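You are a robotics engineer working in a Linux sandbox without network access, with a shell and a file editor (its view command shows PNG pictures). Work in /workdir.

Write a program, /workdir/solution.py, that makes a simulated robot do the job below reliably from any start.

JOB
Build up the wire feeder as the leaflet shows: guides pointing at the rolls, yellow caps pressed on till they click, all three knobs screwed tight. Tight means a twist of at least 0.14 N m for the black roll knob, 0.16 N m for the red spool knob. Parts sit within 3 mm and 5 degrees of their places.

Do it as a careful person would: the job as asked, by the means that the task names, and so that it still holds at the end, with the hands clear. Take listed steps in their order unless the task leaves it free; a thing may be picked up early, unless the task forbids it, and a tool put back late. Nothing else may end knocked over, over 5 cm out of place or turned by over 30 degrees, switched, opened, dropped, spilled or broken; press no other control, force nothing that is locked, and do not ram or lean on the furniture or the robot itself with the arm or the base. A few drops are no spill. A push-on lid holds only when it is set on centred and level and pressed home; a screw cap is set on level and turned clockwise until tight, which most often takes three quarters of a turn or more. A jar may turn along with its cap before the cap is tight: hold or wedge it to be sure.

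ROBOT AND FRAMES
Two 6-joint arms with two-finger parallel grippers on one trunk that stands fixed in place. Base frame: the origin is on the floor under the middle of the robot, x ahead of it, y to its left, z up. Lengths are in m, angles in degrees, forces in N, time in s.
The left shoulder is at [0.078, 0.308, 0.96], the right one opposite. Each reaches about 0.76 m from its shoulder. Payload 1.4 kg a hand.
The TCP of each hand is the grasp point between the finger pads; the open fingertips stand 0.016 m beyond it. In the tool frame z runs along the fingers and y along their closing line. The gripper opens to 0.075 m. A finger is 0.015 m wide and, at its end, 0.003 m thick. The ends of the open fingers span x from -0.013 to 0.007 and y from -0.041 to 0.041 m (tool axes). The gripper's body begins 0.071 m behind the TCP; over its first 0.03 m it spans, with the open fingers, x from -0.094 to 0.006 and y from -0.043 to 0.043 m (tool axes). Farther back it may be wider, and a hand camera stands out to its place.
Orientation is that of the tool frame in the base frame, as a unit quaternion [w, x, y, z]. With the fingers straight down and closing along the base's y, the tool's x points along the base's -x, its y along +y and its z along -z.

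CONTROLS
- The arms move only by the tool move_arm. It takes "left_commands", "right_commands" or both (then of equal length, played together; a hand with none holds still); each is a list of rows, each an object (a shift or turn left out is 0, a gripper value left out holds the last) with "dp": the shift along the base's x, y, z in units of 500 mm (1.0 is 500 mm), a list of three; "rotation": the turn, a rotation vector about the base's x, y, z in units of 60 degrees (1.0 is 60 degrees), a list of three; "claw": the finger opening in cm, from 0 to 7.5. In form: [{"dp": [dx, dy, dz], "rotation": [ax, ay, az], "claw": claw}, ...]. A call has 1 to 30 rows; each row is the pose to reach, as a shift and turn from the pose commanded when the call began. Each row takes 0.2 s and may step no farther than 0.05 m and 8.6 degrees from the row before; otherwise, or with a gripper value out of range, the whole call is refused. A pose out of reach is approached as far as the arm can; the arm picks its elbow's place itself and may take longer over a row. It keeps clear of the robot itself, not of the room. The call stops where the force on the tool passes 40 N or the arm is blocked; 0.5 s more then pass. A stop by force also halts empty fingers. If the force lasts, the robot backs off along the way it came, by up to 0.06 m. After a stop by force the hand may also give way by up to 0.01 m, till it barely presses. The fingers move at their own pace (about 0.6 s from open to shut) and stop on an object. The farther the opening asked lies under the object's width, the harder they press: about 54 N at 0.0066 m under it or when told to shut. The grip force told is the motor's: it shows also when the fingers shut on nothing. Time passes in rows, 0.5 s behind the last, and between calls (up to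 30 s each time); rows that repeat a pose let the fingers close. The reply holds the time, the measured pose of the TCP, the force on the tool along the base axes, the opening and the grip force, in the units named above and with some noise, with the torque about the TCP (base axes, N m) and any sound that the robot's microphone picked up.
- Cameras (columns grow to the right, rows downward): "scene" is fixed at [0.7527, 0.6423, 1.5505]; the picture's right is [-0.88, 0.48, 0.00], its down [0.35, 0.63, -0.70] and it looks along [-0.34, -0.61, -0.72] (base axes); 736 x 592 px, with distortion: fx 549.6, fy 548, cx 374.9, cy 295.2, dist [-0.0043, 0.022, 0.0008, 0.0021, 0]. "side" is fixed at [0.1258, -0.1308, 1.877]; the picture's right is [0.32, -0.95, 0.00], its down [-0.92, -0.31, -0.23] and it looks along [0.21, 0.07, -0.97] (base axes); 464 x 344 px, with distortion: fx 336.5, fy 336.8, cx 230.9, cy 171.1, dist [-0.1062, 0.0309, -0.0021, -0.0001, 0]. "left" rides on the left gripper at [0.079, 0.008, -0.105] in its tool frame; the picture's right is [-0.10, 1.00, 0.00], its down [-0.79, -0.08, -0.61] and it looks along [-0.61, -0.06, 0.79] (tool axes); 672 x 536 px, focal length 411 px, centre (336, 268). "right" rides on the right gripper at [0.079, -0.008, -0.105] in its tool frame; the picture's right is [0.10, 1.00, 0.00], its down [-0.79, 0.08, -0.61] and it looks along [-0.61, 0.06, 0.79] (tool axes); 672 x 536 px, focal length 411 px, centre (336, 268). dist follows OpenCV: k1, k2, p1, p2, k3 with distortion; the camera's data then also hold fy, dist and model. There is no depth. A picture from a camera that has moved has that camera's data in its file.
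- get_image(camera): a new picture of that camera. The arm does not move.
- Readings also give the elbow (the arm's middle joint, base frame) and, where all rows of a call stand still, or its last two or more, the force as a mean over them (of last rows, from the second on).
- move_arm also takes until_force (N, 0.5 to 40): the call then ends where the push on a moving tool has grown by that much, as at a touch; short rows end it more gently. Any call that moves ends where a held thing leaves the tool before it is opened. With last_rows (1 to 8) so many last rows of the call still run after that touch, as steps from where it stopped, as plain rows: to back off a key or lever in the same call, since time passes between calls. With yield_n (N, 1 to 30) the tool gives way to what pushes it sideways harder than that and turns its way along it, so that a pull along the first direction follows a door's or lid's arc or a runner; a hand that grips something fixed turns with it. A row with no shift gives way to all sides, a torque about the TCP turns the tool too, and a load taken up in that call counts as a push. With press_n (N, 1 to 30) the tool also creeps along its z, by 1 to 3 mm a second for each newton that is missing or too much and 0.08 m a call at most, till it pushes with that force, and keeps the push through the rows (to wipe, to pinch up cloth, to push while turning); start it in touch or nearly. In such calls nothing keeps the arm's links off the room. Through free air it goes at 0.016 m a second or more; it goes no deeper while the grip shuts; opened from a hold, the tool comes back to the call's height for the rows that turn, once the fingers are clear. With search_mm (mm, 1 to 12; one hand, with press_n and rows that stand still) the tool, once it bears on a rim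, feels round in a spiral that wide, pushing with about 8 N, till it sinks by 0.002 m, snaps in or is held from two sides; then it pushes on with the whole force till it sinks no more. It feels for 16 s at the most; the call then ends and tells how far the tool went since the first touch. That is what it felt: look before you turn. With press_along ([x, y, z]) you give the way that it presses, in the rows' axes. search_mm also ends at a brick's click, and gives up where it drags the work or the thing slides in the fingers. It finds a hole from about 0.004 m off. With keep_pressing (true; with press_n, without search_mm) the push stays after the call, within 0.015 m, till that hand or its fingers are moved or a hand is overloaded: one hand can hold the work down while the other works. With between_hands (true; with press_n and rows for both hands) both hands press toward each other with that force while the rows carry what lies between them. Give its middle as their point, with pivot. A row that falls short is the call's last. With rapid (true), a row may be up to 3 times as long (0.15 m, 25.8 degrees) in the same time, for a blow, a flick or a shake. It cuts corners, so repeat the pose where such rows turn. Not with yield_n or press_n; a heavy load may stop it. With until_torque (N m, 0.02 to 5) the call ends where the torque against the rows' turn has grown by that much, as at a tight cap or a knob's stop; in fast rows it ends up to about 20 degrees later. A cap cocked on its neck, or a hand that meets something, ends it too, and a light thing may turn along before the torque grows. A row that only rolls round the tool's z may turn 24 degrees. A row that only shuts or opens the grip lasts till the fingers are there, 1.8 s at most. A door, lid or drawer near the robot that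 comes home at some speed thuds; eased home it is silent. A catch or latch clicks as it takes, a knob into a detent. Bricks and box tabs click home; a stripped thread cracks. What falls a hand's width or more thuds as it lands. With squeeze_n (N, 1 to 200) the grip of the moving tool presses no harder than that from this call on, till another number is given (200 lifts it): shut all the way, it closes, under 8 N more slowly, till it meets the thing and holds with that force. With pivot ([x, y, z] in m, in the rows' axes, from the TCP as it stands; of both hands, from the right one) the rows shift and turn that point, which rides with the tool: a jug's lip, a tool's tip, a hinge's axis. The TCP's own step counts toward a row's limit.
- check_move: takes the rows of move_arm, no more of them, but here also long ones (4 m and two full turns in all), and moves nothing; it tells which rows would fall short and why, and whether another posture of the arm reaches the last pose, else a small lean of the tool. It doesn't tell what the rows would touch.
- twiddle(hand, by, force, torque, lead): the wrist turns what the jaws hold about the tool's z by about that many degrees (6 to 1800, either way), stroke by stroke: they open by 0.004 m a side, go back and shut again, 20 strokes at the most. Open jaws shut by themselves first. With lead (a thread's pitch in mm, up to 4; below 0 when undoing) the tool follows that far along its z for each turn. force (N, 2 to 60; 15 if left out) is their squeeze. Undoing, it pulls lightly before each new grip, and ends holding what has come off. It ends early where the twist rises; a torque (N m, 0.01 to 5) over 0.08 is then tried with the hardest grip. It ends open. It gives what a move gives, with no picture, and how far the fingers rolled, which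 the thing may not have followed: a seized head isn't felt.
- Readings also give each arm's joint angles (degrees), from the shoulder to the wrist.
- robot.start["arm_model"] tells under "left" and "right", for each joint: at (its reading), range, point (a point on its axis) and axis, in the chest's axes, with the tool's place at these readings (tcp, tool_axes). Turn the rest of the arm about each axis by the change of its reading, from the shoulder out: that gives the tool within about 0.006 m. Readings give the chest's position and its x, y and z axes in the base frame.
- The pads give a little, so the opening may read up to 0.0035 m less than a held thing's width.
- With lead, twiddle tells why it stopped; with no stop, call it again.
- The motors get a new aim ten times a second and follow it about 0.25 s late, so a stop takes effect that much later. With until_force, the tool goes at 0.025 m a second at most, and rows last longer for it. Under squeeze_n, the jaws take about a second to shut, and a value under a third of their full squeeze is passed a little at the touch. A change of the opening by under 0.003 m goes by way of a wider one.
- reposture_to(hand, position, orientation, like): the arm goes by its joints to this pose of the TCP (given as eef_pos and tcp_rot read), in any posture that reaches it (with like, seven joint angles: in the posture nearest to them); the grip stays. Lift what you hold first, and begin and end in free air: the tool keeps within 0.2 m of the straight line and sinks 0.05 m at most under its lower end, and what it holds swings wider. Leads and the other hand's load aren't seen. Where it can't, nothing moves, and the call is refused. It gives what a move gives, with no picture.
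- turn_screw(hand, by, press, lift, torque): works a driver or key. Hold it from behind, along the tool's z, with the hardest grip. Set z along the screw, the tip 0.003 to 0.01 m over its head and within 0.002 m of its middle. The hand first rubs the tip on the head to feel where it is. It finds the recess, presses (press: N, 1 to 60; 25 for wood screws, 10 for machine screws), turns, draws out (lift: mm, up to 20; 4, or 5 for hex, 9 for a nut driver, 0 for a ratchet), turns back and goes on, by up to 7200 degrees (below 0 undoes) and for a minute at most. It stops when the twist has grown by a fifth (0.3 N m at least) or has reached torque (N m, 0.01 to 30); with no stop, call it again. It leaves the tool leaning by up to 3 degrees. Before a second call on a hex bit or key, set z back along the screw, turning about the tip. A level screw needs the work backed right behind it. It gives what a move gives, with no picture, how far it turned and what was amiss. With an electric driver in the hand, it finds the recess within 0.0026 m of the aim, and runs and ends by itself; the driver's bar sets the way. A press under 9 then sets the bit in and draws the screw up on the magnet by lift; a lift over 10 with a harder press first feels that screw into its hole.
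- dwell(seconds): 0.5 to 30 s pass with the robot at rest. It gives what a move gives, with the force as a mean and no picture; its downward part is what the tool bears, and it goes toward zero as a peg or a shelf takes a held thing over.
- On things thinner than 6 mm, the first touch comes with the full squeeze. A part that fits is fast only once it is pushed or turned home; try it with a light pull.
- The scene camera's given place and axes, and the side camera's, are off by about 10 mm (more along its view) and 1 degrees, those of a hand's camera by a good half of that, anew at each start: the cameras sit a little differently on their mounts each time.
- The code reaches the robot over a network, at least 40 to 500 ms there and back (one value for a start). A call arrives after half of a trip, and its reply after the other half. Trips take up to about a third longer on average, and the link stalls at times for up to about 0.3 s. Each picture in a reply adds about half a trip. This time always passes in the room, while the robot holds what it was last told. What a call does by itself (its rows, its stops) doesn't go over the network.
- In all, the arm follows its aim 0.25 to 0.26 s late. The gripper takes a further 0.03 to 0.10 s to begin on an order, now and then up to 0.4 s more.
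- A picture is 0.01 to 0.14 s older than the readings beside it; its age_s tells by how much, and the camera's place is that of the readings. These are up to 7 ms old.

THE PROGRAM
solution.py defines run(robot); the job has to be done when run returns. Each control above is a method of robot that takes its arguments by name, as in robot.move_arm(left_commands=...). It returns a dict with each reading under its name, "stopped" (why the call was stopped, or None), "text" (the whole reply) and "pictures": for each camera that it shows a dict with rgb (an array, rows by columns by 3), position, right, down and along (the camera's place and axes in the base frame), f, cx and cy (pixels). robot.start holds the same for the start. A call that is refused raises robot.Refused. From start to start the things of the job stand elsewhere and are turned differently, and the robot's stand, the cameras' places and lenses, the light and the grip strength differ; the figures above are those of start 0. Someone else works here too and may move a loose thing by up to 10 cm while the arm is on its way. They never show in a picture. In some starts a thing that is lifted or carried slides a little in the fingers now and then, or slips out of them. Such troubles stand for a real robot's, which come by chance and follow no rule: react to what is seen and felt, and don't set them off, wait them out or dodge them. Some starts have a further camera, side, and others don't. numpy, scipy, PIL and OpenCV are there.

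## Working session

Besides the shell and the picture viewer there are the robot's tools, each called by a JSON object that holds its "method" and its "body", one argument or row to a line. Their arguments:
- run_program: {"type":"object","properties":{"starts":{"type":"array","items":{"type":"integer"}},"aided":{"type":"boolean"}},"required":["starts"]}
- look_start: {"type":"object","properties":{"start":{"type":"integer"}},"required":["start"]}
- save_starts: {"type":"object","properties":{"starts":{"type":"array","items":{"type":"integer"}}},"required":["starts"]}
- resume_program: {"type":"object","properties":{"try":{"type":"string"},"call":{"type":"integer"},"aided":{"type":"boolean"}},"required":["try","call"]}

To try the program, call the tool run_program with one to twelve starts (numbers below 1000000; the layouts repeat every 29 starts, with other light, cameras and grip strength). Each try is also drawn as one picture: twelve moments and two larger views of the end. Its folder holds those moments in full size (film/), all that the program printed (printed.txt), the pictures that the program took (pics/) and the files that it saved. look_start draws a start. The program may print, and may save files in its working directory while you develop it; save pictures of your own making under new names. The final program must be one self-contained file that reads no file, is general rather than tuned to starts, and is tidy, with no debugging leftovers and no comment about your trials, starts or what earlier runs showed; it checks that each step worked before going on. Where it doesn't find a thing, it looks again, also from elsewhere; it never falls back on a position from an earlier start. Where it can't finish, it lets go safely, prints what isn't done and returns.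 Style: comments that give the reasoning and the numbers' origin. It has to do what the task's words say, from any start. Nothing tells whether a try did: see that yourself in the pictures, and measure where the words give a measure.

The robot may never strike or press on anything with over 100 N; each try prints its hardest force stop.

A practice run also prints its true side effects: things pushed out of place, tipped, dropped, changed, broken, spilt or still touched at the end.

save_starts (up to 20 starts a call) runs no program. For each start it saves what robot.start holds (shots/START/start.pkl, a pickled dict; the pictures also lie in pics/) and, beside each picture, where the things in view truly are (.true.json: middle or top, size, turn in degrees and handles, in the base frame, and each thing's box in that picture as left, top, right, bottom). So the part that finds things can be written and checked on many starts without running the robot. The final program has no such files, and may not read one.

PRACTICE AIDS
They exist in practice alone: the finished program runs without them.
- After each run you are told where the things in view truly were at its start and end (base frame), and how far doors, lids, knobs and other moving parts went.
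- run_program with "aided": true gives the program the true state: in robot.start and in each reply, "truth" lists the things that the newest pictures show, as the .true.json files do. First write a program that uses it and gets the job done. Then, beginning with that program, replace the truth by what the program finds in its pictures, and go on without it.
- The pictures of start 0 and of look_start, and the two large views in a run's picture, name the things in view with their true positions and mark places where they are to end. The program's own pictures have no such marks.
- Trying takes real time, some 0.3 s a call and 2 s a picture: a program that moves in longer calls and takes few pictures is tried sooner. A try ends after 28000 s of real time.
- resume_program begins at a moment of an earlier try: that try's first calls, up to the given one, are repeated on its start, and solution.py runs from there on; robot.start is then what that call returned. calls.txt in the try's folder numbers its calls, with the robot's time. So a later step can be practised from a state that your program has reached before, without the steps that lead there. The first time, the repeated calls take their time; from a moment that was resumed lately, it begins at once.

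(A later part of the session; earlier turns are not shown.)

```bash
                skew = wrap(np.arctan2(-closing[0], closing[1]) - fitter.bearing(spot), kind.period * DEG)
                options.append((far + 0.3 * skew ** 2 + tilt_of(R) / (20 * DEG), turn, R, spot))
        best = np.inf, None
        for cost, turn, R, spot in sorted(options, key=lambda option: option[0]):
            if cost + 0.25 * (turn * DEG) ** 2 + 0.1 < best[0]:
                goal = set_on(kind, R, spot)
                best = min(best, (cost + self.effort(arm, goal @ hold.T, hold.width, part), goal), key=lambda way: way[0])
        return best

    def route(self, arm, goal, opening):
        """Joint postures that lead to the goal: as directly as is safe, else up, in, across and down."""
        points = hand_points(round(opening / MM))[::3]
        if arm.load:
            corners = arm.load.shape.corners
            points = np.vstack([points, apply(arm.held, np.vstack([corners, corners * (0.5, 0.5, 1), (0, 0, 0)]))])
        ends = [arm.tool, arm.tool_at(goal)]
        end_room = [self.room(apply(T, points)) for T in ends]
        best = -np.inf, None
        for level, back in ((0, 0), (0.03, 0), (0.07, 0), (0.11, 0), (0.14, 0), (0.14, 0.05), (0.16, 0.12), (0.2, 0.2)):
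            legs = []
            for q, T in zip((arm.joints, goal), ends):
                rise = max(0, self.table + level - apply(T, points)[:, 2].min())
                inwards = rz(q[0]) @ (-np.clip(norm((T[:3, 3] - BASE[arm.side])[:2]) - 0.35, 0, back), 0, 0)
                steps = [(0, 0, z) for z in np.linspace(0, rise, int(np.ceil(rise / 0.03)) + 1)[1:]]
                steps += [inwards + (0, 0, rise)] if inwards.any() else []
                legs.append([q] + [arm.towards(shift(*step) @ T) for step in steps])
            path, margin = legs[0] + legs[1][::-1], np.inf
            for a, b in zip(path, path[1:]):
                for q in np.linspace(a, b, int(np.abs(b - a).max() / (2 * DEG)) + 2)[1:]:
                    # Keep 20 mm off everything, and less only as the way nears its ends.
                    T = arm.tool_at(q)
                    wanted = min(0.02, *(room - 2 * MM + 0.5 * norm((T - end)[:2, 3]) for room, end in zip(end_room, ends)))
                    margin = min(margin, self.room(apply(T, points)) - wanted)
            if margin > 0:
                return path
            best = max(best, (margin, path), key=lambda way: way[0])
        trace("tight route", best[0] / MM)
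        return best[1]
E
cat > ../src/p7_job.py <<'E'


# -------------------------------------------------------------------------- job

class Job:
    def __init__(self, robot):
        self.robot, self.calibration = robot, Calibration()
        self.arms = [Arm(robot, side, self.calibration) for side in SIDES]
        self.bench = Bench(self.calibration)
        self.random = np.random.default_rng(0)

    # ---- moving

    def travel(self, arm, goal, claw=None):
        """Takes the arm to a posture by a clear way, with the other arm out of it."""
        if goal is not arm.parked:
            for other in self.arms:
                if other is not arm:
                    self.park(other)
        path = np.array(self.bench.route(arm, goal, max(arm.opening, claw or 0)))
        # Rows of 7 degrees or 45 mm with an empty hand, of 5 degrees or 30 mm with a part.
        places = np.array([fk(arm.side, q)[:3, 3] for q in path])
        rows = np.maximum(np.abs(np.diff(path, axis=0)).max(1) / (7 * DEG), norm(np.diff(places, axis=0)) / 0.045)
        rows = np.r_[0, np.cumsum(rows * (1.45 if arm.load else 1) + 1e-6)]
        at = eased(rows[-1]) * rows[-1]
        if not arm.follow(np.array([np.interp(at, rows, joint) for joint in path.T]).T, claw, dwell=2):
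            raise Setback("the arm was stopped on its way")

    def park(self, arm):
        if np.abs(arm.q - arm.parked).max() > 5 * DEG:
            self.travel(arm, arm.parked)

    def settle(self, arm, T, tolerance):
        for _ in range(3):
            miss = untwist(inv(T) @ arm.tool)
            trace("settle", miss * U)
            if norm(miss[:3]) < tolerance and norm(miss[3:]) < 3 * DEG:
                return
            if norm(miss[:3]) < 7 * MM and norm(miss[3:]) < 3 * DEG:
                arm.nudge(T)
            else:
                arm.go(T)

    # ---- looking

    def sweep(self, arm):
        """Postures, high and close to the shoulder, from which the camera covers all that the arm can reach."""
        near, far = (0, 5, -10, 0, 0), (15, -5, -32, 0, 0)
        return [np.r_[swing * arm.outwards, rest] * DEG
                for swing, rest in ((35, near), (-35, near), (-50, far), (-20, far), (10, far), (40, far))]

    def find_feeder(self):
        """Finds the plate and the leaflet roughly, from the fixed cameras or else from the hands'."""
        def pictures():
            for camera in sorted(set(self.robot.start["pictures"]) - set(SIDES)):
                yield Picture(self.robot.get_image(camera=camera)["pictures"][camera])
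            for arm in self.arms:
                for q in self.sweep(arm):
                    self.travel(arm, q)
                    yield arm.look()

        found = False
        for pic in pictures():
            fit = find_plate(pic, 0.78)     # a workbench's usual height, plus the plate
            if fit is None or fit.score < 0.6:
                continue
            T, found = pic.T @ fit.view, True
            self.calibration.x[:4] = *T[:3, 3], yaw_of(T)
            self.calibration.unpack()
            pic.T = self.bench.plate @ inv(fit.view)
            leaflet = find_leaflet(pic, self.bench.plate)
            trace("plate", fit.score, T[:3, 3], "leaflet", leaflet.score, leaflet.count)
            if leaflet.score > 0.8 and leaflet.count > 80:
                self.bench.leaflet = inv(fit.view) @ leaflet.view
                break
        return found

    def calibrate(self, arm):
        """Looks at the plate from six postures that differ as much as the arm allows."""
        plate = self.bench.plate
        target, postures = apply(plate, (0.02, 0, 0)), []
        for distances in ((0.26, 0.34), (0.42, 0.5)):
            if len(postures) < 12:
                postures += [q for q, T in arm.viewpoints(target, distances)
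                             if T[2, 3] > target[2] + 0.11 and apply(inv(plate), T[:3, 3])[1] < 0]
        chosen = [arm.q]
        for _ in range(min(6, len(postures))):
            chosen.append(max(postures, key=lambda q: norm((np.array(chosen) - q) * (1, 1, 1, 1, 1, 0.6)).min()))
        views = []
        for q in sorted(chosen[1:], key=lambda q: q[5]):
            self.travel(arm, q)
            pic = arm.look()
            if arm.sight_plate(pic):
                views.append((pic, inv(self.bench.plate) @ pic.T))
        for pic, camera in views:
            pic.T = self.bench.plate @ camera
            self.take_stock(pic)
        trace("calibrated", arm.side, len(views), self.calibration.x[:4] * U[:4])
        return len(views) >= 3

    def take_stock(self, pic, lost=None):
        """Brings the list of loose parts up to date. A `lost` kind is also sought tipped over and on the plate."""
        bench, eye = self.bench, pic.T[:3, 3]
        plate, *others = [(shape, inv(pic.T) @ T) for shape, T in bench.fixed()]
        hand = pic.in_front[:1]

        def over_plate(place):
            return (np.abs(apply(inv(bench.plate), place)[:2]) < (0.17, 0.08)).all()

        def on_table(place):
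            return min(norm((place - base)[:2]) for base in BASE.values()) < 0.85 and not over_plate(place)

        pic.in_front = hand + others + [plate]
        seen = spot_parts(pic, KINDS, bench.table, on_table)
        if lost:
            seen += spot_parts(pic, [lost], bench.table, on_table, tipped=True)
        hidden = pic.silhouette(pic.in_front)

        def gone(part):
            outline = pic.silhouette([(part.kind.shape, inv(pic.T) @ part.T)]) > hidden
            return outline.sum() > 150 and (pic.colours[outline] == TABLE).mean() > 0.9

        bench.loose = [part for part in bench.loose if not gone(part)]
        for part in sorted((part for part in seen if part.score > 0.5), key=lambda part: part.score):
            # Two parts can't share a place: the nearer, or else the clearer, view of it counts.
            same = [old for old in bench.loose if norm(old.middle - part.middle) < max(old.kind.radius, part.kind.radius) + 5 * MM]
            if all(part.range < max(old.range + 0.03, 0.25) for old in same):
                bench.loose = [old for old in bench.loose if old not in same] + [part]
                bench.table_top.append(part.T[:3, 3])
                trace("seen", part)
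        return [part for part in seen if part in bench.loose]

    def survey(self, arm, lost=None):
        for q in self.sweep(arm):
            self.travel(arm, q, OPEN)
            self.take_stock(arm.look(), lost)

    def check_load(self, arm):
        """Measures how the part sits in the hand and, where the plate shows, where the hand is."""
        pic, kind = arm.look(), arm.load
        guess = inv(arm.mount) @ arm.held
        fit = match_part(pic, kind, [guess], 2 * MM, spread(1.5, 1.5, 0.7, 2))
        if fit.score < 0.6:
            # It may have slid or swivelled between the pads.
            swivels = [shift(z=9 * MM) @ pose(ry(a * DEG)) @ shift(z=-9 * MM) for a in range(-30, 31, 6)]
            wider = match_part(pic, kind, [inv(arm.mount) @ S @ arm.held for S in swivels], 10 * MM, spread(5, 5, 4, 4))
            fit = max(fit, wider, key=lambda fit: fit.score)
        trace("held", fit.score, untwist(inv(guess) @ fit.view) * U)
        if fit.score < 0.45:
            raise Setback("the part is not seen in the hand")
        arm.held = arm.mount @ fit.view
        pic.in_front.append((kind.shape, fit.view))
        self.align(arm, pic)

    def align(self, arm, pic):
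        """Corrects the hand's pose by the plate as this picture shows it."""
        pic.in_front += [(shape, inv(pic.T) @ T) for shape, T in self.bench.fixed()[1:]]
        fit = Fit(pic, PLATE, inv(pic.T) @ self.bench.plate, spread(1.5, 1.5, 0.2, 0.2), (5, 3, 1.5, 0.8))
        trace("align", fit.score, fit.count, (self.bench.plate @ inv(fit.view) @ inv(arm.mount) - arm.tool)[:3, 3] / MM)
        if fit.score > 0.6 and fit.count > 60:
            arm.correction = self.bench.plate @ inv(pic.T @ fit.view) @ arm.correction
            pic.T = self.bench.plate @ inv(fit.view)

    # ---- handling

    def widest_opening(self, T, width, but=None):
        """The opening that leaves the fingers most room on both of their sides."""
        gaps = [gap for gap in np.arange(8, 2, -1) * MM if width + 2 * gap <= OPEN + MM]
        return width + 2 * max(gaps, key=lambda gap: min(gap, self.bench.hand_room(T, width + 2 * gap, but) + MM))

    def pick(self, arm, part, hold):
        """Takes a part off the table. False if a look from close by shows that it lies otherwise."""
        kind, T = part.kind, part.T @ hold.T
        opening = self.widest_opening(T, hold.width, part)
        rise = apply(part.T, kind.shape.corners)[:, 2].max() + 10 * MM - apply(T, (0, 0, 16 * MM))[2]
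        self.travel(arm, arm.towards(shift(z=rise) @ T), opening)
        again = [new for new in self.take_stock(arm.look(), None if upright(part.T) else kind)
                 if new.kind is kind and norm(new.middle - part.middle) < 15 * MM]
        if not again:
            self.bench.loose = [other for other in self.bench.loose if other is not part]
            return False
        turn = yaw_of(inv(part.T) @ again[0].T)
        place = again[0].T @ spin(wrap(turn, kind.period * DEG) - turn)
        trace("pick", untwist(inv(part.T) @ place) * U)
        if norm(rotvec(part.T[:3, :3].T @ place[:3, :3])) > 15 * DEG:
            return False
        T = place @ hold.T
        self.settle(arm, arm.tool_at(arm.towards(shift(z=arm.tool[2, 3] - T[2, 3]) @ T)), 2.5 * MM)
        arm.go(T)
        self.settle(arm, T, 2.5 * MM)
        arm.grip(0, squeeze_n=200)
        trace("shut", arm.opening / MM, hold.width / MM, untwist(inv(T) @ arm.tool) * U)
        # The pads give, so the opening reads up to 3.5 mm under the part's width.
        if not -4.5 * MM < arm.opening - hold.width < 2 * MM:
            raise Setback("the fingers did not close on the part")
        # The jaws centre the part and square it to themselves.
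        x, _, z, _, swivel, _ = untwist(inv(arm.tool) @ T)
        arm.load, arm.held, arm.width = kind, twist([x, 0, z, 0, swivel, 0]) @ inv(hold.T), arm.opening
        self.bench.loose.remove(again[0])
        arm.go(shift(z=15 * MM) @ arm.tool, dwell=0)
        self.check_grip(arm)
        return True

    @staticmethod
    def check_grip(arm):
        if arm.opening < arm.width - 4 * MM:
            raise Setback("the part has left the fingers")

    def let_go(self, arm):
        """Opens the fingers and draws them up clear of the part."""
        rise = arm.load.height if arm.load else 0.02
        arm.send([arm.joints])
        arm.grip(self.widest_opening(arm.tool, min(arm.opening + MM, 65 * MM)))
        arm.load = None
        arm.go(shift(z=rise + 5 * MM) @ arm.tool, dwell=2)

    def set_down(self, arm, goal):
        self.travel(arm, arm.towards(shift(z=15 * MM) @ goal @ inv(arm.held)))
        self.check_grip(arm)
        arm.go(shift(z=-3 * MM) @ goal @ inv(arm.held), 3 * MM)
        kind = arm.load
        self.let_go(arm)
        self.bench.loose.append(Sighting(0.5, kind, goal, 1.0))
        self.take_stock(arm.look(), None if tilt_of(goal) < 2 * DEG else kind)

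    def line_up(self, arm, seat, goal):
        """Brings the part over its seat and pecks till it drops into the mouth."""
        mouth = shift(z=(seat.mouth - seat.foot) * MM) @ goal
        over = shift(z=(seat.top - seat.foot + 10) * MM) @ goal
        self.travel(arm, arm.towards(over @ inv(arm.held)))
        for _ in range(3):
            self.check_grip(arm)
            self.check_load(arm)
            miss = untwist(inv(over) @ arm.part)
            trace("over", arm, mouth)
            if norm(miss[:2]) < 3 * MM and norm(miss[3:5]) < 1.2 * DEG:
                break
            arm.go(over @ inv(arm.held), dwell=2)
        if seat.top > seat.mouth:
            arm.go(shift(z=5 * MM) @ mouth @ inv(arm.held), 3 * MM)
        for n in range(24):
            if seat.any_turn < 90:
                mouth = pose(rz(yaw_of(arm.part)), mouth[:3, 3])
            # The fits leave 0.4 mm of play. After each miss the aim strays a little more.
            stray = self.random.normal(0, min(n, 10) * 0.1 * MM, 2)
            arm.peck(shift(*stray) @ mouth)
            self.check_grip(arm)
            trace("peck", arm, mouth, stray / MM)
            miss = (inv(mouth) @ arm.part)[:3, 3]
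            if miss[2] < -2 * MM and norm(miss[:2]) < 3 * MM:
                return
            if n % 3 == 2:
                self.check_load(arm)
        raise Setback("the part does not find its seat")

    def slide_home(self, arm, seat, goal):
        """Lowers a part that is in its mouth, and works it down where it sticks."""
        for n in range(10):
            self.check_grip(arm)
            height = arm.part[2, 3] - goal[2, 3]
            trace("slide", arm, goal)
            if height < 1.3 * MM:
                return
            if n % 2:
                arm.press(3, (1.2 + 0.15 * n) * DEG, (2 + 0.5 * n) * DEG)
            else:
                heading = yaw_of(arm.part if seat.any_turn < 90 or n else goal)
                arm.go(pose(rz(heading), goal[:3, 3] - (0, 0, 2 * MM)) @ inv(arm.held), 3 * MM, until_force=14)
        raise Setback("the part sticks on its way down")

    def press_cap(self, arm, goal):
        for force in (8, 14, 18, 22):
            arm.sounds.clear()
            arm.press(force)
            trace("cap", arm, goal, force, arm.sounds)
            if any("snap" in sound or "click" in sound for sound in arm.sounds):
                return
        raise Setback("the cap does not click")

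    def turning_plan(self, place, kind):
        """The arm and the run of holds, in clockwise order, that turn a knob farthest in one stroke."""
        best = -np.inf, None, None
        for arm, pitch in itertools.product(self.arms, range(10, 46, 5)):
            ring_of_holds = [hold_at(arm.bearing(place[:3, 3]) / DEG + turn, pitch, *kind.holds[0][1:]) for turn in range(91, -92, -7)]
            fine = [arm.solve(place @ hold.T, 12 * MM) is not None and self.bench.effort(arm, place @ hold.T, hold.width) < 4 for hold in ring_of_holds]
            for ok, group in itertools.groupby(zip(fine, ring_of_holds), lambda pair: pair[0]):
                run = [hold for _, hold in group]
                if ok:
                    best = max(best, (len(run) - pitch / 4, arm, run), key=lambda plan: plan[0])
        return best[1:]

    def screw(self, arm, seat, goal):
        kind = seat.kind
        axis = shift(*arm.part[:3, 3])
        arm.press(5)
        trace("pressed", arm, goal)
        path = [arm.solve(axis @ pose(rz(-a * DEG), (0, 0, -2 * MM)) @ inv(axis) @ arm.tool, 6 * MM) for a in range(5, 61, 5)]
        path = list(itertools.takewhile(lambda q: q is not None, path))
        if path:
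            arm.follow(path)
        trace("first turn", arm, goal, len(path))
        place = shift(*goal[:2, 3], arm.part[2, 3])
        self.let_go(arm)
        self.bench.fitted.append(seat._replace(foot=seat.mouth))
        self.bench.fitted.pop()
        arm, run = self.turning_plan(place, kind)
        trace("turning", arm.side, len(run), run[0].pitch)
        opening = run[0].width + 12 * MM
        self.bench.fitted.append(seat._replace(foot=seat.mouth))
        self.travel(arm, arm.towards(shift(z=25 * MM) @ place @ run[0].T), opening)
        self.bench.fitted.pop()
        arm.go(place @ run[0].T)
        for stroke in range(30):
            path = [arm.towards(place @ hold.T) for hold in run]
            if stroke:
                arm.follow(path[::-1], dwell=1)
            self.settle(arm, place @ run[0].T, 2.5 * MM)
            arm.grip(0, squeeze_n=20)
            arm.load, arm.held = kind, inv(arm.tool) @ place
            trace("stroke", arm, goal, stroke, arm.opening / MM)
            free = arm.follow(path[1:], until_torque=0.2)
            trace("turned", arm, goal, free)
            if not free:
                break
            place[2, 3] = TRUEZ(kind, goal) - 0.782 + self.bench.plate[2, 3]
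            arm.grip(opening)
        arm.grip(0, squeeze_n=200)
        T = arm.tool
        for a in (2, 4, 6, 8, 10, 12, 15) + ((18, 21, 24, 28, 32, 36, 40) if seat.xy != STUDS[0] else ()):
            arm.follow([arm.towards(place @ spin(-a * DEG) @ inv(place) @ T)], dwell=1)
            trace("tighten", arm, goal, a, arm.sounds[-1])

    def fit(self, seat):
        """Gets one part onto its seat, however many moves that takes."""
        failed = []
        for _ in range(5):
            for arm in self.arms:
                arm.correction = np.eye(4)
            move = self.bench.plan(self.workers, seat, lambda arm, hold: sum(
                arm is other and norm(untwist(inv(hold.T) @ T)[3:]) < 20 * DEG for other, T in failed))
            if move is None:
                trace("no plan", seat.kind.name)
                return False
            arm = move.arm
            trace("move", seat.kind.name, arm.side, move.cost, move.hold.pitch, move.hold.width / MM, move.home, move.goal[:3, 3] / MM)
            try:
                if not self.pick(arm, move.part, move.hold):
                    continue
                if not move.home:
                    self.set_down(arm, move.goal)
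                    continue
                self.line_up(arm, seat, move.goal)
                if seat.kind in (KNOB, STAR_KNOB):
                    self.screw(arm, seat, move.goal)
                    arm = next(arm for arm in self.arms if arm.load)
                elif seat.kind is CAP:
                    self.press_cap(arm, move.goal)
                else:
                    self.slide_home(arm, seat, move.goal)
                self.let_go(arm)
                trace("done", seat, arm.look())
                self.bench.fitted.append(seat)
                return True
            except Setback as setback:
                print(f"{seat.kind.name}: {setback}")
                arm.look()
                return False
        return False

    def work(self):
        for arm in self.arms:
            arm.find_mount(Picture(self.robot.start["pictures"][arm.side]))
            arm.rest()
            self.park(arm)
        if not self.find_feeder():
            return
        self.workers = []
        for arm in self.arms:
            if self.calibrate(arm):
                self.workers.append(arm)
                self.survey(arm)
        trace("stock", self.bench)
        for seat in SEATS:
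            if not self.fit(seat) and any(arm.load for arm in self.arms):
                return
        for arm in self.arms:
            self.park(arm)


def run(robot):
    Job(robot).work()
E
python - <<'E'
s=open('/workdir/src/p4_vision.py').read()
s=s.replace('''Sighting = namedtuple("Sighting", "score kind T")
''','''class Sighting:
    """A loose part: how well it matched, its kind and pose, and how far off the camera was."""

    def __init__(self, score, kind, T, distance):
        self.score, self.kind, self.T, self.range = score, kind, T, distance
        self.middle = apply(T, kind.middle)
''').replace("kind, pic.T @ fit.view))","kind, pic.T @ fit.view, norm(fit.view[:3, 3])))")
s=s.replace("    return [pose(R, place - np.r_[(R @ kind.middle)[:2], (kind.shape.corners @ R[2]).min()]) for R in turns]","    return [set_on(kind, R, place) for R in turns]")
s=s.replace("def resting(",'''def set_on(kind, R, place):
    """The pose of a part so turned, with its middle over the place and its lowest point level with it."""
    return pose(R, place - np.r_[(R @ kind.middle)[:2], (kind.shape.corners @ R[2]).min()])


def resting(''')
open('/workdir/src/p4_vision.py','w').write(s)
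s=open('/workdir/src/p5_arm.py').read()
s=s.replace("def go(self, T, step=5 * MM, dwell=1):","def go(self, T, step=5 * MM, dwell=1, **options):").replace("for s in shares], dwell=dwell)","for s in shares], dwell=dwell, **options)").replace("self.load = self.held = None","self.load = self.held = self.width = None")
open('/workdir/src/p5_arm.py','w').write(s)
E
cat > build.py <<'E'
import glob,sys,re
src=''.join(open(f).read() for f in sorted(glob.glob('/workdir/src/p*.py')))
clean=re.sub(r'^ *trace\(.*\n','',src,flags=re.M)
open('/workdir/dev/sol.py','w').write(clean)
if sys.argv[1:]==['final']: open('/workdir/solution.py','w').write(clean)
elif len(sys.argv)>1: open('/workdir/solution.py','w').write(src+''.join('\n'+open(f).read() for f in sys.argv[1:]))
E
cat > harness.py <<'E'
import pickle as _pickle, time as _time, traceback as _tb, sys as _sys
LOG=[];G={};U=np.array([1e3]*3+[1/DEG]*3)
np.set_printoptions(precision=1,suppress=True,linewidth=220)
def note(tag,**kw): LOG.append(dict(kind='note',tag=tag,**kw))
class Logged:
    def __init__(s,r):
        s._r=r;s.start=r.start;s.Refused=r.Refused;s.n=s.pics=s.t=0;s.truth=r.start.get('truth');s._log('start',{},r.start)
    def _log(s,name,kw,o):
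        d={k:v for k,v in o.items() if k!='pictures'};d['pictures']={c:{k:v for k,v in p.items() if k!='rgb'} for c,p in (o.get('pictures') or {}).items()}
        if not d['pictures']: d.pop('truth',None)
        LOG.append(dict(kind=name,kw=kw,o=d,n=s.n));s.t=o.get('t',s.t);s.pics+=name=='get_image'
        if o.get('stopped') or o.get('heard') or 'out of reach' in o.get('text',''): trace('!!',name,(o.get('stopped') or '')[:110],o.get('heard'),'OOR'*('out of reach' in o['text']))
    def __getattr__(s,name):
        def f(**kw):
            s.n+=1
            try: o=getattr(s._r,name)(**kw)
            except s.Refused as e: LOG.append(dict(kind=name,kw=kw,refused=str(e),n=s.n));trace('!! refused',name,str(e)[:150]);raise
            s._log(name,kw,o);s.truth=o.get('truth') or s.truth;return o
        return f
def _true(kind,p):
    ts=[t for t in G['r'].truth or [] if t['name']==kind.name]
    return min(ts,key=lambda t:norm(np.array(t['centre'])-p)) if ts else None
def TRUEZ(kind,T): return _true(kind,T[:3,3])['foot_top_z'][0]
def _f(x):
    if isinstance(x,(float,np.floating)):return f'{x:.2f}'
    if isinstance(x,np.ndarray):return '['+' '.join(f'{v:.1f}' for v in x.ravel())+']'
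    return str(x)
def trace(tag,*a):
    a=list(a);r=G.get('r')
    if tag=='seen': p=a[0];note('seen',part=p.kind.name,P=p.T,score=p.score);return
    if tag=='stock': a=[f"\n    {p.kind.name} {_f(p.T[:3,3]*1e3)} s{p.score:.2f} d{p.range:.2f} tilt{tilt_of(p.T)/DEG:.0f}" for p in sorted(a[0].loose,key=lambda p:p.kind.name)];a=[len(a)]+a
    if tag=='done': t=_true(a[0].kind,G['job'].bench.seated(a[0])[:3,3]);a=[a[0].kind.name,t and (t['centre'],t['yaw'],t['tilt'])]
    if a and isinstance(a[0],Arm):
        arm,T=a[:2];P=arm.part;Rb=rz(-arm.bearing(T[:3,3]));tl=Rb@P[:3,2];e=np.r_[Rb@(P[:3,3]-T[:3,3]),tl[:2],wrap(yaw_of(P)-yaw_of(T))]*U;t=_true(arm.load,P[:3,3]);o=arm.reply
        note('where',what=tag,part=arm.load.name,e=e,t=t,P=P,H=arm.held,rest=a[2:],T=T)
        a=[e,'F',np.array(o[arm.side+'_wrist_force']),'tz',o[arm.side+'_torque'][2],'lead',(arm.command-arm.q)/DEG,t and f"true z{(t['foot_top_z'][0]-.782)*1e3:.0f} y{t['yaw']:.0f} t{t['tilt']}"]+a[2:]
    print(f'{r.t:.0f}s c{r.n} p{r.pics-1}' if r else '',tag,*map(_f,a),file=G['out'],flush=True)
_send=Arm.send
def _s(self,commands,claw=None,**o):
    r=_send(self,commands,claw,**o);note('sent',side=self.side,q=self.q,cmd=self.command,tool=self.tool);return r
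Arm.send=_s
_look=Arm.look
def _l(self,*a,**k):
    p=_look(self,*a,**k);b=G['job'].bench
    note('look',side=self.side,q=self.q,cmd=self.command,T=p.T,mount=self.mount,opening=self.opening,plate=self.calibration.plate,load=self.load and self.load.name,held=self.held,leaflet=b.leaflet,fitted=len(b.fitted));return p
Arm.look=_l
_init=Job.__init__
def _i(self,robot): G['job']=self;_init(self,robot)
Job.__init__=_i
_run=run
class _Tee:
    def write(s,x): _sys.__dict__['_so'].write(x);G['out'].write(x)
    def flush(s):pass
def run(robot):
    G['out']=open('out.txt','w');_sys._so=_sys.stdout;_sys.stdout=_Tee();t=_time.time();r=G['r']=Logged(robot)
    try:_run(r)
    except Exception:print(_tb.format_exc()[-700:])
    finally:
        _pickle.dump(LOG,open('log.pkl','wb'));print('fitted',len(G['job'].bench.fitted),'real',round(_time.time()-t),'cpu',round(_time.process_time()));_sys.stdout=_sys._so;G['out'].close()
E
python build.py harness.py
cat > plantest.py <<'E'
from rl import *; from truth import things
import time,sys
PL=pickle.load(open('PL.pkl','rb'));LF=pickle.load(open('LF.pkl','rb'));K={k.name:k for k in KINDS}
def setup(i):
    st=pickle.load(open(f'../shots/{i}/start.pkl','rb'));job=Job(type('R',(),dict(start=st)));b=job.bench
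    Ts=[PL[i,c] for c in('scene','side') if (i,c) in PL];job.calibration.x[:4]=*np.mean([T[:2,3] for T in Ts],0),.782,yaw_of(Ts[0]);job.calibration.unpack();b.leaflet=LF[i]
    b.loose=[Sighting(1,K[t['name']],pose(rz((t['yaw']+180*('outlet' in t['name']))*DEG),t['centre'][:2]+[.74])@shift(y=.0115*('arm' in t['name'])),.3) for t in things(i) if t['name'] in K];b.table_top=[p.T[:3,3] for p in b.loose]
    return job
if __name__=='__main__':
  for i in map(int,sys.argv[1:]):
    job=setup(i);b=job.bench;o=[];t=time.time()
    for seat in SEATS:
        s=''
        for k in range(4):
            m=b.plan(job.arms,seat,lambda a,h:0)
            if m is None:s+='NONE:'+seat.kind.name;break
            s+=f'{m.arm.side[0]}{m.hold.pitch}';b.loose.remove(m.part)
            if m.home:s+=f'({m.cost:.1f})'*int(m.cost>3);break
            s+='>';b.loose.append(Sighting(1,seat.kind,m.goal,.3))
        b.fitted.append(seat);o.append(s)
    print(i,*o,f'{time.time()-t:.0f}s',flush=True)
E
export OMP_NUM_THREADS=1; (python plantest.py $(seq 0 14) > o1.txt 2>&1 & python plantest.py $(seq 15 28) > o2.txt 2>&1; wait); cat o1.txt o2.txt
```

```text
0 l5>l25 l35(3.6) r0 r5 r10 r10 r10 l0>r15 r15 l35 l35(4.1) r30>r10 r20 l0>r15 l55>l20 r35 49s
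1 l15 l0>r10 r0 r20 r5 r5 r5 r25 r5 l30 r10 l5>r5 r15 l30(3.5) l10 r30 32s
2 NONE:white inlet guide l25 r0 r20 l15 r20 r25 l30(3.3) l20 r20 l30(3.6) l45>r25(4.2) l25 r30(3.1) l60>l15 r45>l30 27s
3 r5 l0>r5 r0 r20 r25 l0>r5 r5 r30(3.3) r0 l0>r5 r0 r30(5.3) r10 l0>r5 l20 r35 42s
4 l25 l40(4.4) r0 r15 r20 r15 r20 l35(4.6) l30 r35(3.2) NONE:red pressure arm NONE:red pressure arm r30(3.5) l40(5.4) l55>l25 r20>l25 32s
5 l25 l5>r10 r5 r30(3.9) r5 l5>r10 r5 r30(3.3) r15 l0>r5 r15 r10 r20 l0>r15 l50>l20 r30 42s
6 l0 l5 r5 r15 l5 r10 l20 r10 l0 r15 l5 l10 l10 r20 l55>l5 r0>l5 38s
7 r25 l0>r10 r0 r0 r5 r15 r5 l0>r5 r15 l0>r5 r15 l40>r10 r10 r25 l25 r30 39s
8 l15 l25 r10 r15 l15 l30(3.7) l15 r10 l20 r10 l25(3.6) r45>r15 l20 r20 l50>l10 r30>l20 33s
9 l10 l25 r0 r20 r5 r20 r5 l25 l15 r15 r10 r5 r15 l30(3.2) l15 r45>l10 33s
10 l0 l5 l10 l30(4.0) l5 l5 l0 NONE:steel feed roll l0 l40>l5 l0 l25(3.4) l0 l20 l5 NONE:red spool knob 23s
11 l5 l10 r35>r0 r0 l5 r30(3.1) l5 r0 l5 r5 l5 r0 l10 r10 l20 r10>l5 36s
12 r15 r25 r0 r25 r5 r30 r5 l35(4.2) r0 l35(3.2) r5 l5>r25 r10 l0>r20 l20 r35 37s
13 r15 l0>r30 r0 r5 r10 l45>r5 r15 l35(4.4) l25 r30 r15 l35>r35(4.0) r20 l0>r15 l55>l20 r35 39s
14 l20 l35(4.2) r10 r15 r20 r30 l30(3.5) r30(3.5) r20 l30 r20>r30(3.9) l25>l0>l0>l0> l30(3.0) r25 l50>l20 NONE:red spool knob 32s
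15 l0>l15 l25 r5 r15 r50>r15 NONE:grey drive gear r10 l25(3.1) l15 r20 r20 l5>l40(5.3) l20 r15 l25(3.0) r40(3.7) 32s
16 l30 l5>r25 r5 r0 r15 r50>r10 r10 l0>r10 r10 l0>r10 r20 r0 r20 l0>r15 l25 r35 42s
17 r10 r20 r5 r5 r45>r5 NONE:grey drive gear r5 l0>r15 r5 l0>r5 r0 l0>l0>l0>l0> r20 r25 l25 r30 43s
18 l20 l5>r5 r0 r25 r5 r5 r5 l0>r5 r10 l0>r5 r10 l0>r5 r15 l0>r10 l20 r25 43s
19 l10 l15 r15 r15 l10 r15 l10 r15 l10 r15 l30(3.6) r40(5.3) l15 r25 l55>l10 r35>l15 32s
20 l25 l35(4.3) r5 r15 r25 l30(3.4) r20 l35(4.1) r20 l35 r25(4.2) NONE:red pressure arm r30(3.0) l40(4.6) l25 r45(4.7) 30s
21 l15 r25 r0 r20 r5 l30 r5 l30(3.4) r5 l30 r5 l5>r25 r10 l0>r5 l30(3.3) r25 39s
22 l5 l20 r10 r20 l10 l20 l10 r10 l15 r10 l20 NONE:red pressure arm l20 r20 NONE:blue wire spool r0>l25 33s
23 r0(4.3) r35(3.6) r0 r15 r15 l45>r10 r20 l30>r10 r15 l0>r15 r0>r25 l0>r40(4.9) r25 r25 l40(4.7) r35(3.5) 39s
24 r15 l5>r10 r0 r5 l45>r10 r45>r10 r10 l15>r5 r20 l0>r10 l0>r20 r30>r15 r20 l0>r15 l55>l30(3.1) r45(5.9) 48s
25 l0>r20 l0>r20 r5 r0 r5 r10 r10 l25>r10 r10 l35 l0>r20 r30>r5 r15 l0>r15 l55>l15 r30 44s
26 l25 l0>r5 r0 r15 r5 r30 r5 l15>r5 r0 l0>r5 r0 r45>r5 r10 l0>r5 l30(3.6) r45>l20 54s
27 r30(3.4) r20 r10 r15 r15 r10 r15 l15>r10 r15 l0>r20 r30>r20 l40>r15 r25 l20>r20 l60>l30(3.3) NONE:red spool knob 40s
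28 l15 l20 r0(3.9) NONE:brass pinion l15 r25 l15 r25 l15 r25 l25 l0>l30(3.9) l25 r35(3.8) l50>l15 r40>l25 28s
```

```bash
cd /workdir; ls -la . src dev; wc -l src/*; cat src/p1_geometry.py src/p2_shapes.py
```

```text
.:
total 120
drwxr-xr-x  9 agent agent  4096 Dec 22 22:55 .
drwxr-xr-x 22 root  root   4096 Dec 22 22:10 ..
drwxr-xr-x  2 agent agent  4096 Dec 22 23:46 dev
drwxr-xr-x  2 agent agent  4096 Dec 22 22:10 pics
drwxr-xr-x 21 agent agent  4096 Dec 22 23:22 runs
drwxr-xr-x 31 agent agent  4096 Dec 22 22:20 shots
-rw-r--r--  1 agent agent 81073 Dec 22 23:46 solution.py
drwxr-xr-x  2 agent agent  4096 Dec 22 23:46 src
drwxr-xr-x  3 agent agent  4096 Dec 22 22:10 start0
drwxr-xr-x  2 agent agent  4096 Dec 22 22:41 v

dev:
total 356
drwxr-xr-x 2 agent agent  4096 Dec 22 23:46 .
drwxr-xr-x 9 agent agent  4096 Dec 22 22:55 ..
-rw-r--r-- 1 agent agent  4820 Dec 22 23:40 LF.pkl
-rw-r--r-- 1 agent agent 15222 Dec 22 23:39 PL.pkl
-rw-r--r-- 1 agent agent   457 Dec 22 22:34 X0.pkl
-rw-r--r-- 1 agent agent  1256 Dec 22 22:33 ba0.pkl
-rw-r--r-- 1 agent agent  2772 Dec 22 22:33 ba0.py
-rw-r--r-- 1 agent agent  1730 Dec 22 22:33 ba1.pkl
-rw-r--r-- 1 agent agent  1247 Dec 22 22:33 ba1.py
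-rw-r--r-- 1 agent agent  7670 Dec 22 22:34 ba2.pkl
-rw-r--r-- 1 agent agent  1448 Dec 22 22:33 ba2.py
-rw-r--r-- 1 agent agent   382 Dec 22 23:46 build.py
-rw-r--r-- 1 agent agent  1433 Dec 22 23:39 dims.py
-rw-r--r-- 1 agent agent  1730 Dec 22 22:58 e1.py
-rw-r--r-- 1 agent agent  1448 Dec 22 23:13 e2.py
-rw-r--r-- 1 agent agent  4026 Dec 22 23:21 e3.py
-rw-r--r-- 1 agent agent  5539 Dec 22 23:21 e_common.py
-rw-r--r-- 1 agent agent  8103 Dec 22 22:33 edge0.py
-rw-r--r-- 1 agent agent  2875 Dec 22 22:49 fing.py
-rw-r--r-- 1 agent agent  2880 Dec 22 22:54 fing2.py
-rw-r--r-- 1 agent agent  1482 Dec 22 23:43 fr.py
-rw-r--r-- 1 agent agent   651 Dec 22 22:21 geo.py
-rw-r--r-- 1 agent agent  3791 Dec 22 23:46 harness.py
-rw-r--r-- 1 agent agent 44844 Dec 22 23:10 k2.pkl
-rw-r--r-- 1 agent agent  2039 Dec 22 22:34 kfit.py
-rw-r--r-- 1 agent agent  3603 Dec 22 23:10 kfit2.py
-rw-r--r-- 1 agent agent  2516 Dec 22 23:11 kfit3.py
-rw-r--r-- 1 agent agent  4403 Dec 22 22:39 kin0.py
-rw-r--r-- 1 agent agent   378 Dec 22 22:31 logs.py
-rw-r--r-- 1 agent agent   750 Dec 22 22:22 mont.py
-rw-r--r-- 1 agent agent  1405 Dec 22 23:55 o1.txt
-rw-r--r-- 1 agent agent  1409 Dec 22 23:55 o2.txt
-rw-r--r-- 1 agent agent   519 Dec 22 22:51 parts0.py
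-rw-r--r-- 1 agent agent  6731 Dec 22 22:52 parts1.pkl
-rw-r--r-- 1 agent agent  3912 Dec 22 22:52 parts1.py
-rw-r--r-- 1 agent agent  1268 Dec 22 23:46 plantest.py
-rw-r--r-- 1 agent agent 40407 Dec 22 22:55 plates.pkl
-rw-r--r-- 1 agent agent   719 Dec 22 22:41 plot.py
-rw-r--r-- 1 agent agent  1912 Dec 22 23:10 rl.py
-rw-r--r-- 1 agent agent 75848 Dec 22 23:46 sol.py
-rw-r--r-- 1 agent agent  1493 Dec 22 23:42 t.py
-rw-r--r-- 1 agent agent   648 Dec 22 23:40 t2.py
-rw-r--r-- 1 agent agent   827 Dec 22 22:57 truth.py

src:
total 92
drwxr-xr-x 2 agent agent  4096 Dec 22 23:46 .
drwxr-xr-x 9 agent agent  4096 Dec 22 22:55 ..
-rw-r--r-- 1 agent agent  3859 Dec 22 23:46 p1_geometry.py
-rw-r--r-- 1 agent agent  5083 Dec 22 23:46 p2_shapes.py
-rw-r--r-- 1 agent agent  7730 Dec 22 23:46 p3_models.py
-rw-r--r-- 1 agent agent 16269 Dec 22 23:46 p4_vision.py
-rw-r--r-- 1 agent agent 14957 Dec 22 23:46 p5_arm.py
-rw-r--r-- 1 agent agent 10762 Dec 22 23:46 p6_plan.py
-rw-r--r-- 1 agent agent 18621 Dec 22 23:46 p7_job.py
  141 src/p1_geometry.py
  107 src/p2_shapes.py
  146 src/p3_models.py
  288 src/p4_vision.py
  301 src/p5_arm.py
  189 src/p6_plan.py
  391 src/p7_job.py
 1563 total
import contextlib
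import itertools
from collections import namedtuple
from functools import cached_property, lru_cache

import cv2
import numpy as np
from scipy.spatial.transform import Rotation

MM = 0.001
DEG = np.pi / 180
SIDES = ("left", "right")


# ---------------------------------------------------------------- rigid motions

def rx(a):
    c, s = np.cos(a), np.sin(a)
    return np.array([[1, 0, 0], [0, c, -s], [0, s, c]])


def ry(a):
    c, s = np.cos(a), np.sin(a)
    return np.array([[c, 0, s], [0, 1, 0], [-s, 0, c]])


def rz(a):
    c, s = np.cos(a), np.sin(a)
    return np.array([[c, -s, 0], [s, c, 0], [0, 0, 1]])


def pose(R=np.eye(3), p=(0, 0, 0)):
    T = np.eye(4)
    T[:3, :3], T[:3, 3] = R, p
    return T


def shift(x=0.0, y=0.0, z=0.0):
    return pose(p=(x, y, z))


def spin(a):
    return pose(rz(a))


def inv(T):
    return pose(T[:3, :3].T, -T[:3, :3].T @ T[:3, 3])


def apply(T, points):
    return np.asarray(points) @ T[:3, :3].T + T[:3, 3]


def rotvec(R):
    return Rotation.from_matrix(R).as_rotvec()


def twist(x):
    """Pose from six numbers: a shift and a rotation vector."""
    return pose(cv2.Rodrigues(np.array(x[3:], float))[0], x[:3])


def untwist(T):
    return np.r_[T[:3, 3], rotvec(T[:3, :3])]


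def adjoint(T):
    """Carries a small twist from frame T into T's parent frame."""
    R = T[:3, :3]
    return np.block([[R, np.cross(T[:3, 3], R.T).T], [np.zeros((3, 3)), R]])


def norm(v):
    return np.linalg.norm(v, axis=-1)


def unit(v):
    return v / np.maximum(norm(v), 1e-12)[..., None]


def wrap(a, period=2 * np.pi):
    return (a + period / 2) % period - period / 2


def yaw_of(T):
    return np.arctan2(T[1, 0], T[0, 0])


def tilt_of(T):
    return np.arccos(np.clip(T[2, 2], -1, 1))


# ------------------------------------------------------------------- kinematics
# Lengths and axes are those of robot.start["arm_model"], whose third joint is
# locked. Joints here: swing, shoulder, elbow, wrist pitch, wrist yaw, roll.
# The limits are the model's ranges less 2 degrees.

BASE = {"left": np.array([0.06, 0.3, 0.96]), "right": np.array([0.06, -0.3, 0.96])}
LINKS = np.array([[0.02, 0, 0], [0, 0, 0.264], [0.245, 0, 0.06],
                  [0, 0, -0.074], [0, 0, 0], [-0.044, 0, -0.1663]])
AXES = (2, 1, 1, 1, 0, 2)
LOWER = np.array([-140, -88, -88, -178, -88, -118]) * DEG
UPPER = np.array([140, 118, 85, -2, 88, 118]) * DEG
FINGERS_DOWN = np.diag([-1.0, 1, -1])


def chain(side, q):
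    """Tool pose, and a point on and the direction of each joint's axis."""
    R, p, points, axes = np.eye(3), BASE[side], [], []
    for angle, axis, link in zip(q, AXES, LINKS):
        points.append(p)
        axes.append(R[:, axis])
        R = R @ (rx, ry, rz)[axis](angle)
        p = p + R @ link
    return pose(R @ FINGERS_DOWN, p), np.array(points), np.array(axes)


def fk(side, q):
    return chain(side, q)[0]


def jacobian(side, q):
    T, points, axes = chain(side, q)
    return np.vstack([np.cross(axes, T[:3, 3] - points).T, axes.T])


def ik(side, T):
    """Elbow-up joints nearest to a tool pose, and how much reach is left to spare."""
    R = T[:3, :3] @ FINGERS_DOWN
    wrist = T[:3, 3] - R @ LINKS[5] - BASE[side]
    swing = np.arctan2(wrist[1], wrist[0])
    M = rz(-swing) @ R
    pitch = np.arctan2(M[0, 2], M[2, 2])
    x, _, z = rz(-swing) @ wrist - ry(pitch) @ LINKS[3] - LINKS[0]
    d, a, b = np.hypot(x, z), norm(LINKS[1]), norm(LINKS[2])
    spare, d = a + b - d, np.clip(d, 0.05, a + b - 1e-6)
    shoulder = np.arctan2(x, z) - np.arccos((a * a + d * d - b * b) / (2 * a * d))
    elbow = (np.pi - np.arccos((a * a + b * b - d * d) / (2 * a * b))
             - np.arctan2(LINKS[2, 0], LINKS[2, 2]))
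    return np.array([swing, shoulder, elbow, pitch - shoulder - elbow,
                     np.arcsin(-M[1, 2]), np.arctan2(M[1, 0], M[1, 1])]), spare


# ----------------------------------------------------------------------- shapes

def ring(r, z, x=0, y=0, n=32):
    """Polygon whose mean radius is r."""
    a = np.arange(n) * 2 * np.pi / n
    r *= 1 + (np.pi / n) ** 2 / 3
    return np.c_[x + r * np.cos(a), y + r * np.sin(a), np.full(n, z)]


def rect(x0, x1, y0, y1, z):
    return np.array([[x0, y0, z], [x1, y0, z], [x1, y1, z], [x0, y1, z]], float)


def toothed(n, root, tip, root_half, tip_half, z):
    tooth = np.array([[root, -root_half, z], [tip, -tip_half, z],
                      [tip, tip_half, z], [root, root_half, z]])
    return np.vstack([tooth @ rz(k * 2 * np.pi / n).T for k in range(n)])


class Shape:
    """Convex solids (given in mm) with points sampled along their edges."""

    def __init__(self, spacing=1.0):
        self.spacing, self.rows, self.solids = spacing, [], []

    def _edge(self, a, b, normal1, normal2, sharp, owner, spacing=None):
        n = max(1, round(norm(b - a) / (spacing or self.spacing)))
        points = a + (np.arange(n)[:, None] + 0.5) / n * (b - a)
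        rest = np.r_[unit(b - a), normal1, normal2, sharp, owner]
        self.rows.append(np.c_[points * MM, np.tile(rest, (n, 1))])

    def solid(self, low, high, edges=True, creases=True, foot=True):
        """Solid between two polygons. Without creases only its outline shows."""
        n, owner = len(low), len(self.solids)
        low2, high2 = np.roll(low, -1, 0), np.roll(high, -1, 0)
        walls = unit(np.cross(low2 - low + high2 - high, high - low))
        up = unit(np.cross(high[1] - high[0], high[2] - high[1]))
        normals, corners = np.vstack([walls, up, -up]), np.vstack([low, high]) * MM
        self.solids.append((normals, (corners @ normals.T).max(0), corners))
        for i in range(n if edges else 0):
            self._edge(high[i], high2[i], walls[i], up, creases, owner)
            self._edge(low[i], high[i], walls[i], walls[i - 1], creases and n < 9, owner)
            if foot:
                self._edge(low[i], low2[i], walls[i], -up, creases, owner)
        return self

    def cylinder(self, r, z0, z1, x=0, y=0, n=32, **how):
        return self.solid(ring(r, z0, x, y, n), ring(r, z1, x, y, n), **how)

    def box(self, x0, x1, y0, y1, z0, z1, **how):
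        return self.solid(rect(x0, x1, y0, y1, z0), rect(x0, x1, y0, y1, z1), **how)

    def nose(self, r0, r1, x0, x1, z):
        """A cone or cylinder that lies along x."""
        R = ry(np.sign(x1 - x0) * np.pi / 2)
        return self.solid(ring(r0, 0, n=16) @ R.T + (x0, 0, z), ring(r1, 0, n=16) @ R.T + (x1, 0, z))

    def line(self, points, normal=(0, 0, 1), spacing=None):
        """An edge on a face, seen from the side to which `normal` points."""
            self._edge(a, b, normal, normal, True, -1, spacing)
        return self

    def loop(self, points, **how):
        return self.line(np.vstack([points, points[:1]]), **how)

    def done(self):
        rows = np.vstack(self.rows)
        self.points, self.along = rows[:, :3], rows[:, 3:6]
        self.normal1, self.normal2 = rows[:, 6:9], rows[:, 9:12]
        self.sharp, self.owner = rows[:, 12] > 0, rows[:, 13]
        self.corners = np.vstack([corners for _, _, corners in self.solids])
        return self

    def hides(self, eye, points, grow, owner=-1):
        """Which of the points lie behind one of the solids, grown by `grow`."""
        hidden = np.zeros(len(points), bool)
        distance, rays = norm(points - eye), unit(points - eye)
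        for k, (normals, offsets, corners) in enumerate(self.solids):
            middle = corners.mean(0)
            radius = norm(corners - middle).max() + 2 * abs(grow)
            near = norm(middle - eye) ** 2 - (rays @ (middle - eye)) ** 2 < radius ** 2
            i = np.flatnonzero(near & ~hidden & (owner != k))
            if len(i):
                slope = rays[i] @ normals.T + 1e-12
                t = (offsets + grow - normals @ eye) / slope
                enter, leave = np.where(slope < 0, t, 0).max(1), np.where(slope > 0, t, 9).min(1)
                hidden[i] = enter < np.minimum(leave, distance[i] - 0.2 * MM)
        return hidden

    def visible(self, eye):
        """Indices of the edge points that show from `eye`: outlines and creases."""
        sight = eye - self.points
        front1, front2 = (sight * self.normal1).sum(1) > 0, (sight * self.normal2).sum(1) > 0
        i = np.flatnonzero((front1 != front2) | (front1 & self.sharp))
        return i[~self.hides(eye, self.points[i], -0.05 * MM, self.owner[i])]

    def distance(self, points, limit=0.03):
        """Lower bound on each point's distance from the shape, up to `limit`; negative inside."""
        result = np.full(len(points), limit)
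        for normals, offsets, corners in self.solids:
            near = ((points > corners.min(0) - limit) & (points < corners.max(0) + limit)).all(1)
            if near.any():
                result[near] = np.minimum(result[near], (points[near] @ normals.T - offsets).max(1))
        return result
```

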